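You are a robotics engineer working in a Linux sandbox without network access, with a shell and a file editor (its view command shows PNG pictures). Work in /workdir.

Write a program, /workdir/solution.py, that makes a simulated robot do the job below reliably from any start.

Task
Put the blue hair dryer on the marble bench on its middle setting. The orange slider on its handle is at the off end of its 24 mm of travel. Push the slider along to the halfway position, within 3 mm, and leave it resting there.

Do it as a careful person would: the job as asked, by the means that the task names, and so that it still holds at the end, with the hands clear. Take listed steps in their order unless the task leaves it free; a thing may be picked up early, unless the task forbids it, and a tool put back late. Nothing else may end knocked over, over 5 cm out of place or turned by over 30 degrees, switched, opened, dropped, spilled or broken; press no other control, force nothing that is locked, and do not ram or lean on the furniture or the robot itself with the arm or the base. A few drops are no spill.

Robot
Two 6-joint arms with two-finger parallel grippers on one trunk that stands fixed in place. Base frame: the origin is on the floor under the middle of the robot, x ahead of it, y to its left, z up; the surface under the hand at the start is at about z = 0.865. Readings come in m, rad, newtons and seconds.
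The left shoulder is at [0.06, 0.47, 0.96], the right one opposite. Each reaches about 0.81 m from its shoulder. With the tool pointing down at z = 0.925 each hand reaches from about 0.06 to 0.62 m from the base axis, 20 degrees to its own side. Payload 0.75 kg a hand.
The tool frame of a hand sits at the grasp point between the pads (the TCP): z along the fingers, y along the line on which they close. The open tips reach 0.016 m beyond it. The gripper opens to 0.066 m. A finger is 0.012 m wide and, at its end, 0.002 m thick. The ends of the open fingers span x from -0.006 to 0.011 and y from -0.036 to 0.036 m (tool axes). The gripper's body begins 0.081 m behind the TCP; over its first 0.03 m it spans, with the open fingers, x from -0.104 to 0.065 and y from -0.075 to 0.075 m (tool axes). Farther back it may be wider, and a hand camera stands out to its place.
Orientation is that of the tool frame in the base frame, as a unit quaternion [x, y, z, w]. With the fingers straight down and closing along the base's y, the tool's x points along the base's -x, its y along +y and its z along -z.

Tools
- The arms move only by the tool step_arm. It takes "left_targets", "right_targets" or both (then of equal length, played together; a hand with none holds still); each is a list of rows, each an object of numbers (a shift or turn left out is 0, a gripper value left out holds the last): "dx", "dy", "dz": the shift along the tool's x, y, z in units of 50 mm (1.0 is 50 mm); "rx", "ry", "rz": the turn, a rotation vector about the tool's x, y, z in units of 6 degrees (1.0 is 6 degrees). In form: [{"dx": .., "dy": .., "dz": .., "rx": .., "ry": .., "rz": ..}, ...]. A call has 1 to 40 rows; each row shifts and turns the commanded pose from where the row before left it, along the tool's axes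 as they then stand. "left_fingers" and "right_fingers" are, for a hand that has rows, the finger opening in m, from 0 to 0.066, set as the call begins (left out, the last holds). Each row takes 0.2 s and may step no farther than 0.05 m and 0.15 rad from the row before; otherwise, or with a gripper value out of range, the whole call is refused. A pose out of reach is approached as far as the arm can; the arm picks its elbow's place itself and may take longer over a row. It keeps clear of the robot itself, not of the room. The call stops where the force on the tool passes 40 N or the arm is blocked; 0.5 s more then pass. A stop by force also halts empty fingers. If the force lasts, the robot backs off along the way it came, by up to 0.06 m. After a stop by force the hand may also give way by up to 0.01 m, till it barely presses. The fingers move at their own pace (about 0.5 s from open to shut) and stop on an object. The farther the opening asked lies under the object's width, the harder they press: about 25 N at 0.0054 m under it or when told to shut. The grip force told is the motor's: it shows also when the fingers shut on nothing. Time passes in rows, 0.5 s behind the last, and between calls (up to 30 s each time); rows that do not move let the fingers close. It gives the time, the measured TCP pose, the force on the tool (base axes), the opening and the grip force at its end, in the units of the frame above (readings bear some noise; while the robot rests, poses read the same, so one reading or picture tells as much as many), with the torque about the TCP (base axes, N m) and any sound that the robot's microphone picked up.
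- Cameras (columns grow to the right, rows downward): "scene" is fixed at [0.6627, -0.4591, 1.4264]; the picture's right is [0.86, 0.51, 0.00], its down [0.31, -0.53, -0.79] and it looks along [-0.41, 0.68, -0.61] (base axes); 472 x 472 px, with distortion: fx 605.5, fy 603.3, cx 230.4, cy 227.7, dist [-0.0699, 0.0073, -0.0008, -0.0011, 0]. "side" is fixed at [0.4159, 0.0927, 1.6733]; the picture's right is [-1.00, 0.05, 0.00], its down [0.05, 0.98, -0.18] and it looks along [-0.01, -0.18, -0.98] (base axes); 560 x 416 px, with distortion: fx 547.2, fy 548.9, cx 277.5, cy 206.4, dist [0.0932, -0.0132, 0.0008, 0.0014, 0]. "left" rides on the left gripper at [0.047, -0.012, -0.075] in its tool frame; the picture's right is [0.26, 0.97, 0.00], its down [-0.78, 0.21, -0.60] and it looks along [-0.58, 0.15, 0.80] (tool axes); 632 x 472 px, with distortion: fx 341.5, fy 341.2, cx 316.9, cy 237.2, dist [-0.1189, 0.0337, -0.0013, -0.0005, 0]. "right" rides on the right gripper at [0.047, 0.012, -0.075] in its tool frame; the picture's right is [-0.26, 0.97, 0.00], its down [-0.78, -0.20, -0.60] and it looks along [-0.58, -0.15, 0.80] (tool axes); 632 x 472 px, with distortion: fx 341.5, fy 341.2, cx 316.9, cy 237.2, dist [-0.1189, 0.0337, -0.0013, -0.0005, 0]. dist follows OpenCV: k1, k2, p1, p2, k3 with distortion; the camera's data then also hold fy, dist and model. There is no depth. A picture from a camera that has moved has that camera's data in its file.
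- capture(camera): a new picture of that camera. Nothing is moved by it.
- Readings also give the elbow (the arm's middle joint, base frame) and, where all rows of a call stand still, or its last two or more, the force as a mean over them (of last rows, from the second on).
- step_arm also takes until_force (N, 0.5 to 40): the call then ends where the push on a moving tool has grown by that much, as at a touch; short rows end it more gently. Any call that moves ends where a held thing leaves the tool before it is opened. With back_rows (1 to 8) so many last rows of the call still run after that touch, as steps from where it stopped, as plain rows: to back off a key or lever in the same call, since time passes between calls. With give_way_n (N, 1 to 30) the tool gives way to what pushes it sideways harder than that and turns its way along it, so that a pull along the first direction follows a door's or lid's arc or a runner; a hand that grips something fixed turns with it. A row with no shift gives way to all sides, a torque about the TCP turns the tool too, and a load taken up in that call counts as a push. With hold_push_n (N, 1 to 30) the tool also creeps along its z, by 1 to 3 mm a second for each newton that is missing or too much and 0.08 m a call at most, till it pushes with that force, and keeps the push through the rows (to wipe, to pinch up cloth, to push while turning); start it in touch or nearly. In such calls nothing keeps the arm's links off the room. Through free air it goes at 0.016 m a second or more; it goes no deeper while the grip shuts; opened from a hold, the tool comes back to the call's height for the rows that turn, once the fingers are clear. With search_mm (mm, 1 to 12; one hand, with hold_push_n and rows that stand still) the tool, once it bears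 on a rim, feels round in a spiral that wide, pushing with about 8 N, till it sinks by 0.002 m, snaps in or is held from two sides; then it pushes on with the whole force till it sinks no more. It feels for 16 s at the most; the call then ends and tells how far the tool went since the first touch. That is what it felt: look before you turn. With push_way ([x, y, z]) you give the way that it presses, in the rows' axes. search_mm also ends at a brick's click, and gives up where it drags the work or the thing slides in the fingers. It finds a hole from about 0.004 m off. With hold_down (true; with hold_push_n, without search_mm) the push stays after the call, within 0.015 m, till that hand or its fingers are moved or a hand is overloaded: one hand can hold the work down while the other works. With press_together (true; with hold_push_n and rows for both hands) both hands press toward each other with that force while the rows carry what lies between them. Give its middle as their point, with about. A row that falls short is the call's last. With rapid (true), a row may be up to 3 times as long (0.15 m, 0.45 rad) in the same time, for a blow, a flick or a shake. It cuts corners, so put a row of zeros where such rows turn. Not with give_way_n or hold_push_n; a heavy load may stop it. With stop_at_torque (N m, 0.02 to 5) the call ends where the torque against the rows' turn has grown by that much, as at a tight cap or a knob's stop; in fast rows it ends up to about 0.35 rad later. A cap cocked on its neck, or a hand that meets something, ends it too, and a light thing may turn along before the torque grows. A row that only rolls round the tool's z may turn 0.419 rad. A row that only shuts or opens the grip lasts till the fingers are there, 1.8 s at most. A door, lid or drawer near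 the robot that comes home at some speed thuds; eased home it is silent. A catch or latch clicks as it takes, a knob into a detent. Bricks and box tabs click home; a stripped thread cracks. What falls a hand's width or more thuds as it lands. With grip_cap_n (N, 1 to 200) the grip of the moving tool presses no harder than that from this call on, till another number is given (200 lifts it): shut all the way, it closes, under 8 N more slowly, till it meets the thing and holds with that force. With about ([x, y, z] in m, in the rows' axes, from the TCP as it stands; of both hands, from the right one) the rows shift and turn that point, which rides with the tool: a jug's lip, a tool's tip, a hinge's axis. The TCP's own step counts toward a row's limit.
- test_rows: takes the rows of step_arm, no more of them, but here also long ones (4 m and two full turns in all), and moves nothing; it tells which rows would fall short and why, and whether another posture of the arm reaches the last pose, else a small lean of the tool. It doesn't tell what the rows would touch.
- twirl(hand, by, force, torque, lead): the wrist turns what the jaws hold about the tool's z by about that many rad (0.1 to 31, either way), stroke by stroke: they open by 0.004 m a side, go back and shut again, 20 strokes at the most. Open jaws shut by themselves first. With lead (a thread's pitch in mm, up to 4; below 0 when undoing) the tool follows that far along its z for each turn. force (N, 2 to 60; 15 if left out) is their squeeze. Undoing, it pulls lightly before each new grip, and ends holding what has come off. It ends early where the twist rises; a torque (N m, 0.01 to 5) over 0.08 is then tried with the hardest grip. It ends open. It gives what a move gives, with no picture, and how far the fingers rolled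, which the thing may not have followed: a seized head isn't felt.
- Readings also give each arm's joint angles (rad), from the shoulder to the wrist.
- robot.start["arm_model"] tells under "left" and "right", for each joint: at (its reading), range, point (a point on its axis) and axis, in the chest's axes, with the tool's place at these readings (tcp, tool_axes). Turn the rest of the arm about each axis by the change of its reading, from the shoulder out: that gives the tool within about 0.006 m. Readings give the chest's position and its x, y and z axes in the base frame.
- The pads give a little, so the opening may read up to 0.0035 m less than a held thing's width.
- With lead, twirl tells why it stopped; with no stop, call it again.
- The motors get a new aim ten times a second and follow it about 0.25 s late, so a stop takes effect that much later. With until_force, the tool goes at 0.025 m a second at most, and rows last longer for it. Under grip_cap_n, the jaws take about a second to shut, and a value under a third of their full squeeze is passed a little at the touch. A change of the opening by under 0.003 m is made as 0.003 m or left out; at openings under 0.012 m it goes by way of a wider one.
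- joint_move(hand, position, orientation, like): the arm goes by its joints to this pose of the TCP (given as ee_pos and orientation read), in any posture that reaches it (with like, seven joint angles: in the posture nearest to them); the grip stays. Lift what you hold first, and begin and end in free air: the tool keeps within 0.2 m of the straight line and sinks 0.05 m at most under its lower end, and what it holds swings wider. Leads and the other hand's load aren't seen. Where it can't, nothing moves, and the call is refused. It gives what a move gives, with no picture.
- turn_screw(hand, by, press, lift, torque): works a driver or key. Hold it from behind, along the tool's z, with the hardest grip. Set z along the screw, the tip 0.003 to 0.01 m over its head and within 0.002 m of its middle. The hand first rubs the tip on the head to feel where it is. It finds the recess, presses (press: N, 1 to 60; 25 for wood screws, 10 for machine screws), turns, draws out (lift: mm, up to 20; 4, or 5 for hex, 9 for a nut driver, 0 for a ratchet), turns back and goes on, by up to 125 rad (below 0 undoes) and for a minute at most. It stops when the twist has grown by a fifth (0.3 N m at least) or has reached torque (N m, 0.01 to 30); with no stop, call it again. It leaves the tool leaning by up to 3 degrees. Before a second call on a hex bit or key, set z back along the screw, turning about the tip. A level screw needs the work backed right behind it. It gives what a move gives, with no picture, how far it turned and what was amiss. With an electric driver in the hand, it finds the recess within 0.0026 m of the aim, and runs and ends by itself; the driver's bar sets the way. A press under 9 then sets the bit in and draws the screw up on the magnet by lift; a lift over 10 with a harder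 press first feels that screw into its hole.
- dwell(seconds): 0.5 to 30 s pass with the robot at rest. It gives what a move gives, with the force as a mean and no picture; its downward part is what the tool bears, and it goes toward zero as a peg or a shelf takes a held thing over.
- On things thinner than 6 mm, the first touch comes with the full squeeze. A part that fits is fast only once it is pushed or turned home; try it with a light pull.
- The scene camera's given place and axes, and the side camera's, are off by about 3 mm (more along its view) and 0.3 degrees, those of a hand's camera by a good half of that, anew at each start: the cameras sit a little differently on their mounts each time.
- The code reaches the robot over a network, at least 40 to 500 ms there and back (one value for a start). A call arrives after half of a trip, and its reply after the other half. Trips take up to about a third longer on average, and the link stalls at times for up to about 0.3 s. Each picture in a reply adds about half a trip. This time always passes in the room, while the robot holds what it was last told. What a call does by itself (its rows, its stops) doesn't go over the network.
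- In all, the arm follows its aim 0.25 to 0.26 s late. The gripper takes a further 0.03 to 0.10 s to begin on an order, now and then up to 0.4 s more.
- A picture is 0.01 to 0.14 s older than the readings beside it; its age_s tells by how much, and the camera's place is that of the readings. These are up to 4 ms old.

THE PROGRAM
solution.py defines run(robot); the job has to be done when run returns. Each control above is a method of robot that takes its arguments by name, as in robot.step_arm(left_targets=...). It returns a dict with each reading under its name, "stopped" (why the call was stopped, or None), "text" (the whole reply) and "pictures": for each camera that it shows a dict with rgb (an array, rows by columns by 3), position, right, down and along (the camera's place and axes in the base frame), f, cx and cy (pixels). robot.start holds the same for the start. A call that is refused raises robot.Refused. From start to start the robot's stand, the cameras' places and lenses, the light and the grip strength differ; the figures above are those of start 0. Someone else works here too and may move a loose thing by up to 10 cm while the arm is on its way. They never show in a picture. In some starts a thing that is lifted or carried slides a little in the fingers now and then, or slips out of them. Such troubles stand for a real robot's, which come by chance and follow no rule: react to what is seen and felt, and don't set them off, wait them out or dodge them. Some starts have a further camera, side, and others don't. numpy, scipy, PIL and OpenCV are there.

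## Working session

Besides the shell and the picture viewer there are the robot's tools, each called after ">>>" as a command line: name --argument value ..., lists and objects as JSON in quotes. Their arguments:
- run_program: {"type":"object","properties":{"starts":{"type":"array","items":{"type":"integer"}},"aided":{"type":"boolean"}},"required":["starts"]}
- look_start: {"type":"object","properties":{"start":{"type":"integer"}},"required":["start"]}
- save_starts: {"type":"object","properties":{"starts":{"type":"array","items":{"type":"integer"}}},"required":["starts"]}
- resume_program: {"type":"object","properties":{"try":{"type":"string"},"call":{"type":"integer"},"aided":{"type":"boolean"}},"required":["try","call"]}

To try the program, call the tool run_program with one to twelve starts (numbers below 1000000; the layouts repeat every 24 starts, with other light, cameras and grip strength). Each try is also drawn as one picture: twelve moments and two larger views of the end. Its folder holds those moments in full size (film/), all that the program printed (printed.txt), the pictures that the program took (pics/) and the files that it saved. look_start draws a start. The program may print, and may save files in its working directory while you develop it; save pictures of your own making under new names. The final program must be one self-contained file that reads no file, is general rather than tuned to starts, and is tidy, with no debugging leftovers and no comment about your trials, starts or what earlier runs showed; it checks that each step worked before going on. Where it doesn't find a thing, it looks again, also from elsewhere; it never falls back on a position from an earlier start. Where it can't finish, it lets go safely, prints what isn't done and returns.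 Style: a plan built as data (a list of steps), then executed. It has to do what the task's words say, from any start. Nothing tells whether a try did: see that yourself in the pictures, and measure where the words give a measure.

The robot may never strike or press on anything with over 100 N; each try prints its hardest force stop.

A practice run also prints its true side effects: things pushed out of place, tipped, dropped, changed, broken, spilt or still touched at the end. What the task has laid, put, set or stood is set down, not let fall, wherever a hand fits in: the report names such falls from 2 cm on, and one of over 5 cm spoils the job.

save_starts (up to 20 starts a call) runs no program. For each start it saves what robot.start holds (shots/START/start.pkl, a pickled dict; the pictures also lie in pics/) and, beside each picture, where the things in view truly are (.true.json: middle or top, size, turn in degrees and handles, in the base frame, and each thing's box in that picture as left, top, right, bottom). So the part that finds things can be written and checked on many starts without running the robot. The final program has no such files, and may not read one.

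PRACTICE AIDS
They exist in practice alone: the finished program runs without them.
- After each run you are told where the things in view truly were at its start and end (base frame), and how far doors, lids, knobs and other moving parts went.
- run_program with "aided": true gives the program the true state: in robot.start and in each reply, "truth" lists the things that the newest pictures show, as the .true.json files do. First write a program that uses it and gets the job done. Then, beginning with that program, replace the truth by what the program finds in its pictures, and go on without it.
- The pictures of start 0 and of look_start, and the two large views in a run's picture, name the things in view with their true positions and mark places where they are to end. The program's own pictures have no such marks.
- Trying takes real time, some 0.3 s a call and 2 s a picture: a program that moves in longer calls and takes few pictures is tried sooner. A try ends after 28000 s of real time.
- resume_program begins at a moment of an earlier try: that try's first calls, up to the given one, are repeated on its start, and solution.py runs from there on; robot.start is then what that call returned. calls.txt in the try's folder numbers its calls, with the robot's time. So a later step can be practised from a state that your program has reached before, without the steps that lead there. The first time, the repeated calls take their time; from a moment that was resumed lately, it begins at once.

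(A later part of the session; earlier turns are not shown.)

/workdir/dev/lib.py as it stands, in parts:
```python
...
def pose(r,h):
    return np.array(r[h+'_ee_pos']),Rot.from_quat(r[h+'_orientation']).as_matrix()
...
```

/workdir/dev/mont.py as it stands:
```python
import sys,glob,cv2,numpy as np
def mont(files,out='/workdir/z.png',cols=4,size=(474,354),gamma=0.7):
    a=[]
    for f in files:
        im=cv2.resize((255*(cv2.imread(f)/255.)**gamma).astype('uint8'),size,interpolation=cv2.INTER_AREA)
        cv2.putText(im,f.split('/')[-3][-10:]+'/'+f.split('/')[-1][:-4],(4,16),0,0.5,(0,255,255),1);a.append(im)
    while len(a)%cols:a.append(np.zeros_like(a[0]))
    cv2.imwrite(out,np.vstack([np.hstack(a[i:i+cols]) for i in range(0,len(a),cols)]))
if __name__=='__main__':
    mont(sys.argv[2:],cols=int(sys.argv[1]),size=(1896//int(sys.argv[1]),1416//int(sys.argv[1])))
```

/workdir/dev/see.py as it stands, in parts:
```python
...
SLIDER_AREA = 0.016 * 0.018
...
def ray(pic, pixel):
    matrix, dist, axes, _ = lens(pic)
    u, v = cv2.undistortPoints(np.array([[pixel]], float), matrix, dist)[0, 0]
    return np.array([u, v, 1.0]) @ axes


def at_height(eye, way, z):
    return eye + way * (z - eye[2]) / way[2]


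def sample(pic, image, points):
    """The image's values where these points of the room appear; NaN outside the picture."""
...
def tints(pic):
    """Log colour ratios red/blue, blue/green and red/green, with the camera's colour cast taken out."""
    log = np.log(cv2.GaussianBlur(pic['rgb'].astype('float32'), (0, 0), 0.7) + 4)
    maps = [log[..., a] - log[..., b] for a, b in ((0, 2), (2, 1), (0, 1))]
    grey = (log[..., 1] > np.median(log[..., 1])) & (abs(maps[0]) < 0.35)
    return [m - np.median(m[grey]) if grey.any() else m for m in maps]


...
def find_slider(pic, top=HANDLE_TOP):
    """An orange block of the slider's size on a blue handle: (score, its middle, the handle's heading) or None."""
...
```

View /workdir/z.png

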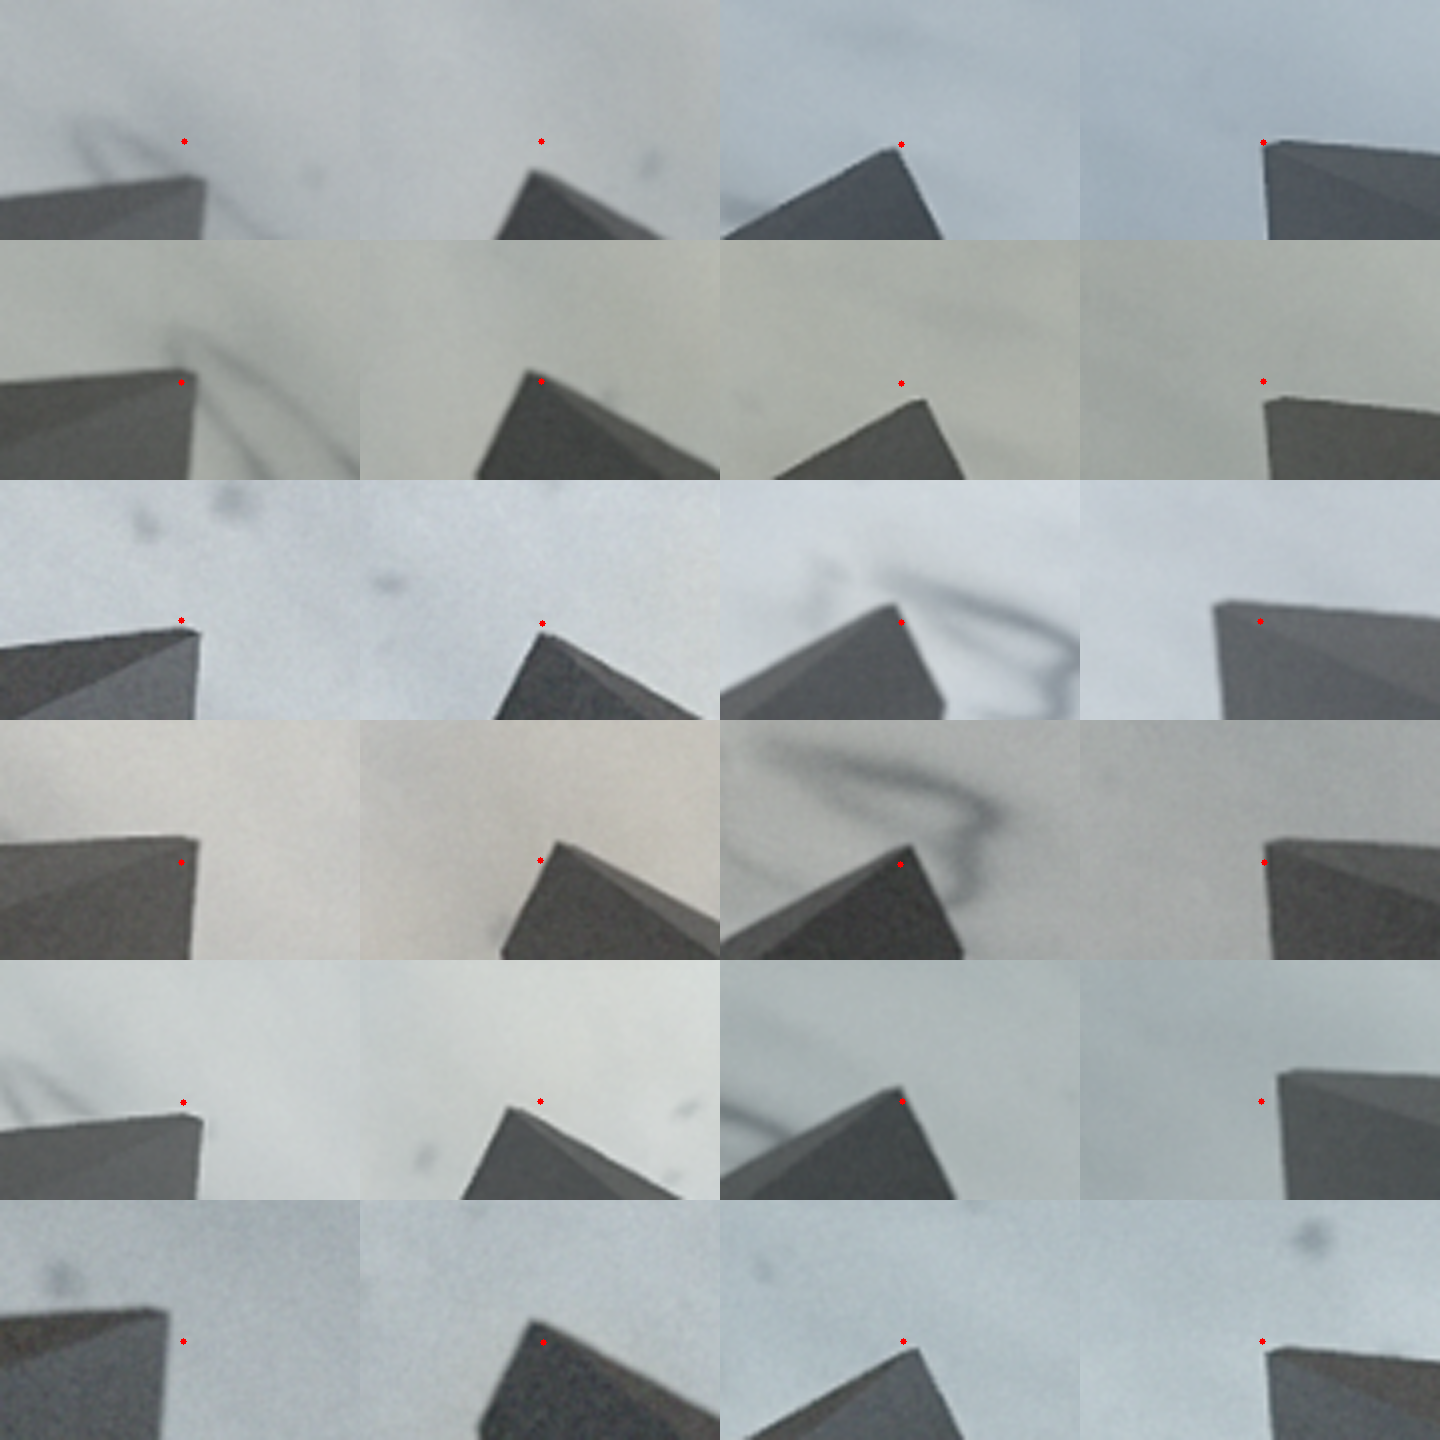

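```bash
cd /workdir; python3 - <<'E'
import sys;sys.path.insert(0,'dev')
from lib import *
from see import *
ims=[]
for s in (0,11,3):
    d=pickle.load(open(f'shots/{s}/start.pkl','rb'));h='right'
    p,R=pose(d,h);c=d['pictures'][h]
    z,x=np.meshgrid(np.arange(-0.05,0.025,0.0001),np.arange(0.025,-0.025,-0.0001))
    P=np.stack([x,np.full_like(x,-0.033),z],-1)@R.T+p
    im=np.stack([np.nan_to_num(sample(c,c['rgb'][...,k].astype(float),P)) for k in (2,1,0)],-1)
    im=(255*(im/255)**.5).astype('uint8').copy()
    for zz in range(-50,25,10):cv2.line(im,((zz+50)*10,0),((zz+50)*10,499),(0,0,255) if zz==0 else (0,160,0),1)
    for xx in range(-20,25,10):cv2.line(im,(0,(25-xx)*10),(749,(25-xx)*10),(0,0,255) if xx==0 else (0,160,0),1)
    ims.append(im)
full=cv2.resize((255*(c['rgb'][...,::-1]/255)**.5).astype('uint8'),(750,500))
cv2.imwrite('z.png',np.vstack([np.hstack(ims[:2]),np.hstack([ims[2],full])]))
E
```

```text
Traceback (most recent call last):
  File "<stdin>", line 16, in <module>
ValueError: all the input array dimensions except for the concatenation axis must match exactly, but along dimension 1, the array at index 0 has size 1502 and the array at index 1 has size 1501
```

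View /workdir/z.png

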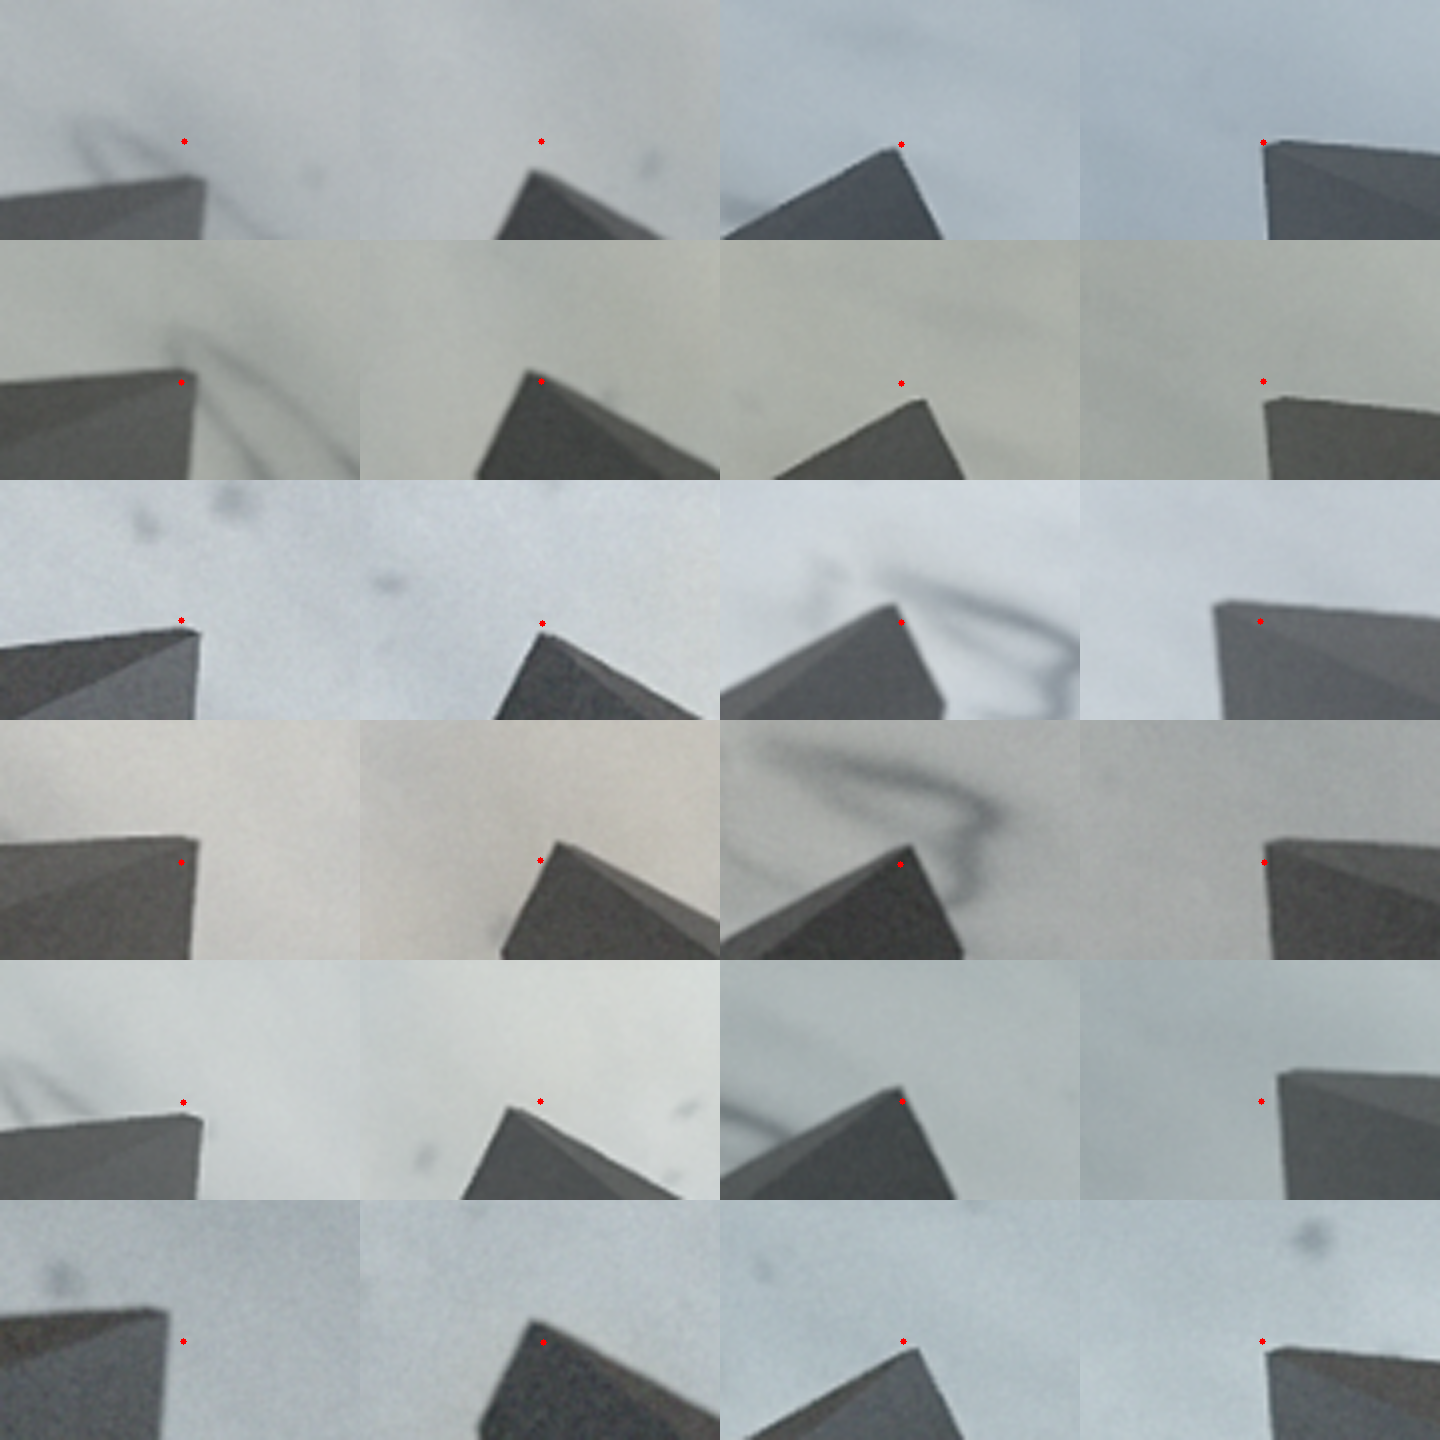

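```bash
cd /workdir; python3 - <<'E'
import sys;sys.path.insert(0,'dev')
from lib import *
from see import *
ims=[]
for s in (0,11):
    d=pickle.load(open(f'shots/{s}/start.pkl','rb'));h='right'
    p,R=pose(d,h);c=d['pictures'][h]
    z,x=np.meshgrid(np.arange(-500,250)/1e4,np.arange(250,-250,-1)/1e4)
    P=np.stack([x,np.full_like(x,-0.033),z],-1)@R.T+p
    im=np.stack([np.nan_to_num(sample(c,c['rgb'][...,k].astype(float),P)) for k in (2,1,0)],-1)
    im=(255*(im/255)**.5).astype('uint8').copy()
    for zz in range(-50,25,10):cv2.line(im,((zz+50)*10,0),((zz+50)*10,499),(0,0,255) if zz==0 else (0,160,0),1)
    for xx in range(-20,25,10):cv2.line(im,(0,(25-xx)*10),(749,(25-xx)*10),(0,0,255) if xx==0 else (0,160,0),1)
    ims.append(im)
cv2.imwrite('z.png',np.hstack(ims))
E
```

```text
(no output)
```

View /workdir/z.png

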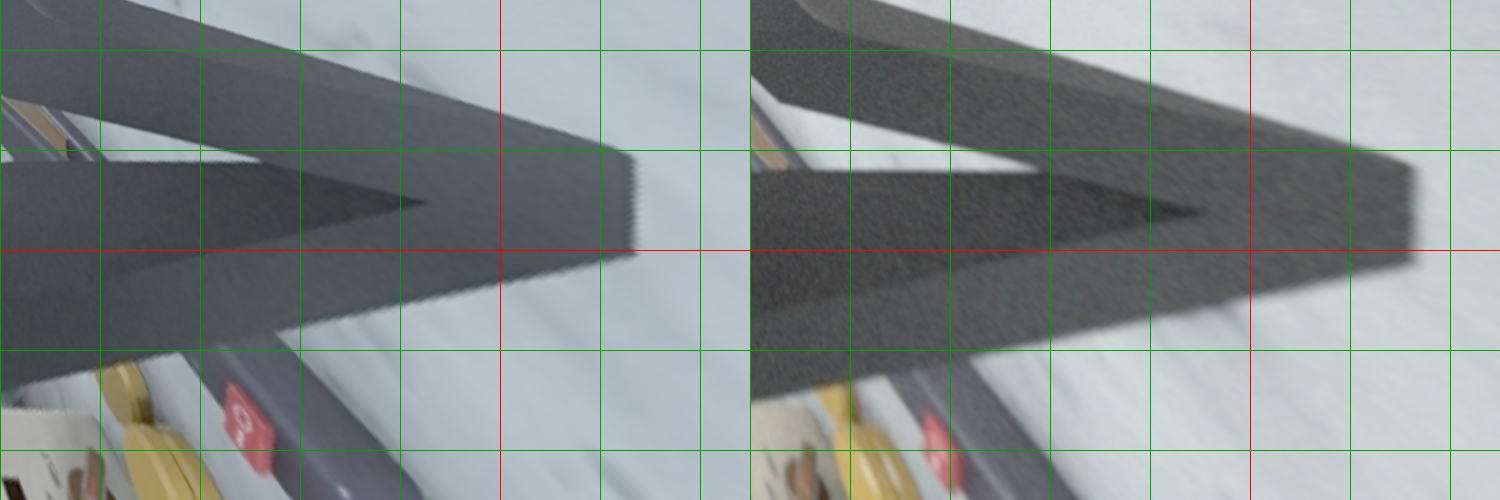

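```bash
cd /workdir; cat > dev/tcal.py <<'E'
import sys;sys.path.insert(0,'dev')
from lib import *
from see import *
def find_fingertips(pic, place, axes, opening):
    pitch, half = 0.0001, 45
    xs = np.arange(-0.003, 0.021, pitch)
    grey = np.log(pic['rgb'].mean(2) + 8)
    x, y = np.mgrid[-half:half + 1, -half:half + 1]
    wedge = np.where((y > 0) & (x < -0.33 * np.maximum(y - 15, 0)), 0, 1).astype('float32')
    wedge = cv2.GaussianBlur(wedge, (0, 0), 2)
    corners, scores = [], []
    for side in (-1, 1):
        ys = side * (opening / 2 + np.arange(-0.012, 0.012, pitch))
        points = np.stack(np.broadcast_arrays(xs[:, None], ys, 0.016), -1)
        view = np.nan_to_num(sample(pic, grey, place + points @ axes.T)).astype('float32')
        _, score, _, (col, row) = cv2.minMaxLoc(cv2.matchTemplate(view, wedge, cv2.TM_CCOEFF_NORMED))
        corners.append(points[row + half, col + half]); scores.append(score)
    eye = axes.T @ (np.array(pic['position']) - place)
    scale = opening / (corners[1][1] - corners[0][1])
    return eye + (np.mean(corners, 0) - eye) * scale, scores, corners[1][0]-corners[0][0]
A=[]
for s in range(40):
    d=pickle.load(open(f'shots/{s}/start.pkl','rb'))
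    for h in ('left','right'):
        t,sc,dx=find_fingertips(d['pictures'][h],*pose(d,h),d[h+'_grip_width'])
        A.append([s,h=='right',*t*1e3,*sc,dx*1e3,d[h+'_grip_width']*1e3])
A=np.array(A);np.set_printoptions(precision=2)
print(A[:12]);ok=A[:,5:7].min(1)>0.9
print(A[~ok])
for k in(0,1):
    B=A[ok&(A[:,1]==k)];print(len(B),B.mean(0)[2:],B.std(0)[2:],B.min(0)[2:],B.max(0)[2:],sep='\n')
E
python3 dev/tcal.py
```

```text
[[ 0.    0.    5.94  1.17 16.14  0.98  0.99 -0.2  66.1 ]
 [ 0.    1.    9.37  0.03 13.57  1.    1.   -0.1  66.1 ]
 [ 1.    0.    8.61  0.05 17.55  0.98  0.99 -0.3  66.  ]
 [ 1.    1.    7.07  0.54 15.72  1.    1.    0.1  66.  ]
 [ 2.    0.    8.02  0.76 15.72  0.98  0.99 -0.2  65.9 ]
 [ 2.    1.    9.19 -1.89 18.58  0.98  1.    0.3  65.9 ]
 [ 3.    0.   10.89  0.61 14.64  1.    0.99 -0.1  65.9 ]
 [ 3.    1.    9.86  0.84 15.72  0.97  0.99  0.1  65.9 ]
 [ 4.    0.    6.27  0.06 19.    1.    0.99 -0.3  65.9 ]
 [ 4.    1.   11.19  1.21 12.78  1.    1.    0.4  65.9 ]
 [ 5.    0.   10.7  -1.49 14.77  0.99  0.99 -0.4  65.9 ]
 [ 5.    1.    8.29  0.69 14.63  0.99  1.    0.   65.9 ]]
[]
40
[ 8.54  0.32 16.5   0.99  0.99 -0.2  65.99]
[1.35 1.2  1.89 0.01 0.   0.17 0.07]
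[ 5.94 -2.59 13.57  0.97  0.99 -0.6  65.9 ]
[10.89  3.44 20.95  1.    1.    0.1  66.1 ]
40
[ 8.75  0.45 15.68  0.99  1.    0.09 65.99]
[1.7  1.43 1.95 0.01 0.   0.16 0.07]
[ 5.35 -3.68 11.89  0.97  0.99 -0.2  65.9 ]
[12.87  2.72 19.16  1.    1.    0.4  66.1 ]
```

```bash
cd /workdir; cat > dev/tfind.py <<'E'
import sys;sys.path.insert(0,'dev')
import importlib
M=importlib.import_module(sys.argv[1] if len(sys.argv)>1 else 'see')
import numpy as np,pickle,json,glob,time,cv2
bad=[];stat={}
for f in sorted(glob.glob('shots/*/start.pkl'),key=lambda f:int(f.split('/')[1])):
    s=int(f.split('/')[1]);d=pickle.load(open(f,'rb'))
    T={}
    for j in glob.glob(f'shots/{s}/pics/*.true.json'):T.update({t['name']:t for t in json.load(open(j))['things']})
    c=np.array(T['hair dryer switch']['centre'])
    for cam,p in d['pictures'].items():
        r=M.find_slider(p)
        e=None if r is None else np.linalg.norm((r[1]-c)[:2])
        ok=r is not None and e<(0.02 if cam in('scene','side') else 0.06) and abs(r[2])<0.3
        stat.setdefault(cam,[]).append((s,r is not None,ok,r[0] if r else 0,e or 0,r[2] if r else 0))
        if not ok and (r is not None or cam in('scene','side')):
            print(s,cam,None if r is None else (round(r[0],2),np.round(r[1]-c,3),round(np.degrees(r[2]))))
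            if cam in('scene','side'):bad.append(f'shots/{s}/pics/000_{cam}.png')
for cam,a in stat.items():
    a=np.array(a,float);g=a[a[:,2]>0]
    print(cam,len(a),'found',a[:,1].sum(),'ok',len(g),*(() if not len(g) else('min score %.2f max err %.3f max yaw %.1f'%(g[:,3].min(),g[:,4].max(),np.degrees(abs(g[:,5]).max())),)))
open('bad.txt','w').write(' '.join(bad))
E
python3 dev/tfind.py; python3 - <<'E'
import sys;sys.path.insert(0,'/workdir/dev')
from mont import mont
mont(open('/workdir/bad.txt').read().split()[:8],cols=4,size=(420,420))
E
```

```text
3 right (np.float64(1.01), array([0.179, 0.004, 0.   ]), -105)
5 right (np.float64(1.1), array([0.019, 0.021, 0.   ]), -18)
8 right (np.float64(1.13), array([-0.003, -0.007,  0.   ]), -18)
14 right (np.float64(1.04), array([ 0.017, -0.021,  0.   ]), -18)
18 left (np.float64(0.99), array([0.007, 0.011, 0.   ]), 18)
19 left (np.float64(0.86), array([ 0.154, -0.157,  0.   ]), 162)
20 left (np.float64(0.96), array([ 0.004, -0.004,  0.   ]), 18)
22 left (np.float64(0.74), array([ 0.113, -0.144,  0.   ]), 144)
23 scene (np.float64(1.22), array([ 0.152, -0.097,  0.   ]), 129)
24 left (np.float64(1.01), array([0.014, 0.016, 0.   ]), 18)
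33 right (np.float64(1.06), array([0.141, 0.025, 0.   ]), -117)
36 right (np.float64(1.07), array([0.152, 0.033, 0.   ]), -105)
37 left (np.float64(1.0), array([0.009, 0.007, 0.   ]), 21)
scene 40 found 40.0 ok 39 min score 0.79 max err 0.010 max yaw 9.0
right 40 found 21.0 ok 15 min score 1.05 max err 0.030 max yaw 15.0
left 40 found 10.0 ok 4 min score 0.96 max err 0.031 max yaw 15.0
side 40 found 40.0 ok 40 min score 1.19 max err 0.006 max yaw 3.0
```

View /workdir/z.png

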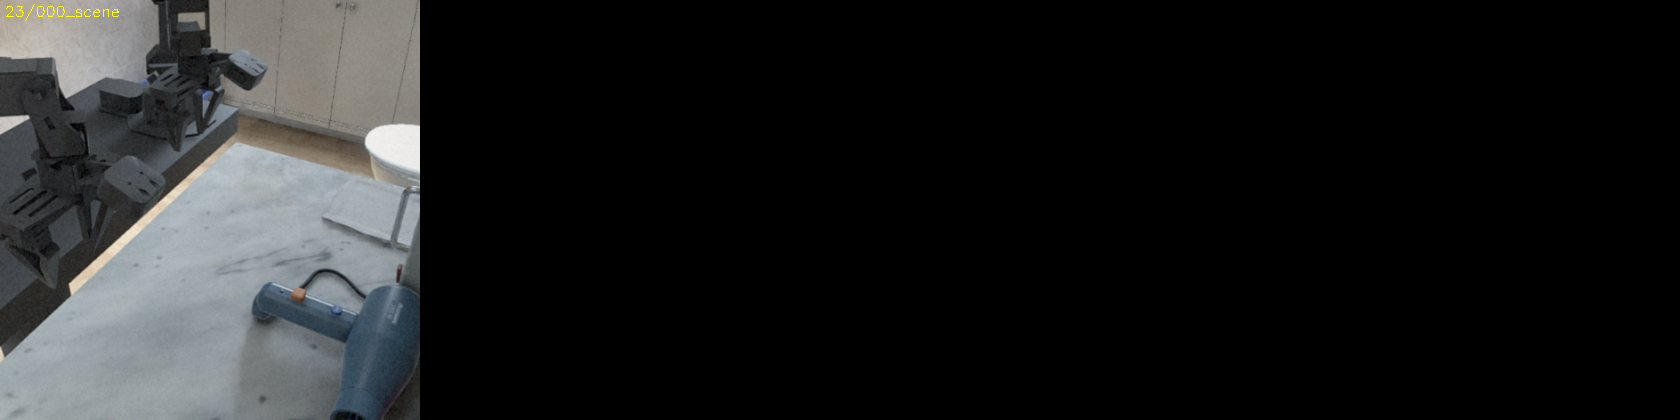

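```bash
cd /workdir; python3 - <<'E'
import sys;sys.path.insert(0,'dev')
from see import *
import pickle,json,glob
np.set_printoptions(precision=2,suppress=True,linewidth=160)
S={}
for s in range(40):
    d=pickle.load(open(f'shots/{s}/start.pkl','rb'))
    T={t['name']:t for t in json.load(open(f'shots/{s}/pics/000_side.true.json'))['things']};c=np.array(T['hair dryer switch']['centre'])
    for cam,p in d['pictures'].items():
        w,v,r=tints(p)
        m=ndimage.binary_opening((w>0.15)&(r>0.08),np.ones((2,2)));n,l,st,ce=cv2.connectedComponentsWithStats(m.astype('uint8'))
        eye=np.array(p['position'])
        for i in range(1,n):
            if st[i,4]<20: continue
            way=ray(p,ce[i]);
            if way[2]>-0.15: continue
            q=at_height(eye,way,0.926);e=np.linalg.norm(q-c)
            depth=(q-eye)@np.array(p['along']);size=st[i,4]*(depth/p['f'])**2/np.linalg.norm(way)/SLIDER_AREA
            if not(0.4<size<2.5 and .25<q[0]<.9 and abs(q[1])<.45):continue
            k=l==i;row=[np.median(w[k]),np.median(v[k]),np.median(r[k]),-np.median(v[k])/np.median(w[k]),size]
            if e<(0.012 if cam in('scene','side') else 0.035):S.setdefault(cam,[]).append(row)
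            elif e<0.22 and (s,cam) in[(23,'scene'),(3,'right'),(19,'left'),(22,'left'),(33,'right'),(36,'right')]:print(s,cam,q-c,np.array(row))
for k,a in S.items():
    a=np.array(a);print(k,len(a),a.min(0),np.median(a,0),a.max(0))
E
```

```text
3 right [0.19 0.06 0.  ] [ 0.22 -0.07  0.15  0.32  1.02]
3 right [0.18 0.   0.  ] [ 0.18 -0.04  0.14  0.25  0.83]
19 left [ 0.15 -0.16  0.  ] [ 0.24  0.21  0.45 -0.89  0.67]
19 left [0.11 0.07 0.  ] [ 0.6   0.01  0.61 -0.02  1.01]
22 left [ 0.11 -0.14  0.  ] [ 0.27  0.22  0.48 -0.83  2.22]
22 left [0.06 0.1  0.  ] [ 0.57  0.01  0.58 -0.01  0.88]
22 left [ 0.2  -0.07  0.  ] [ 0.19 -0.07  0.12  0.39  0.5 ]
23 scene [ 0.15 -0.1   0.  ] [ 0.22 -0.07  0.15  0.32  1.33]
33 right [0.14 0.02 0.  ] [ 0.17 -0.03  0.14  0.19  0.91]
36 right [0.15 0.03 0.  ] [ 0.17 -0.05  0.12  0.31  1.01]
scene 40 [ 0.41 -0.57  0.26  0.34  1.03] [ 0.92 -0.47  0.45  0.51  1.12] [ 1.07 -0.14  0.5   0.54  1.22]
side 40 [ 0.67 -0.55  0.36  0.45  1.14] [ 0.92 -0.48  0.44  0.51  1.22] [ 1.02 -0.3   0.47  0.54  1.31]
left 10 [ 0.2  -0.63  0.11  0.36  0.45] [ 1.01 -0.55  0.45  0.54  0.74] [ 1.11 -0.07  0.49  0.57  2.13]
right 21 [ 0.17 -0.68  0.1   0.39  0.44] [ 1.06 -0.58  0.49  0.54  0.88] [ 1.2  -0.07  0.52  0.57  1.07]
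```

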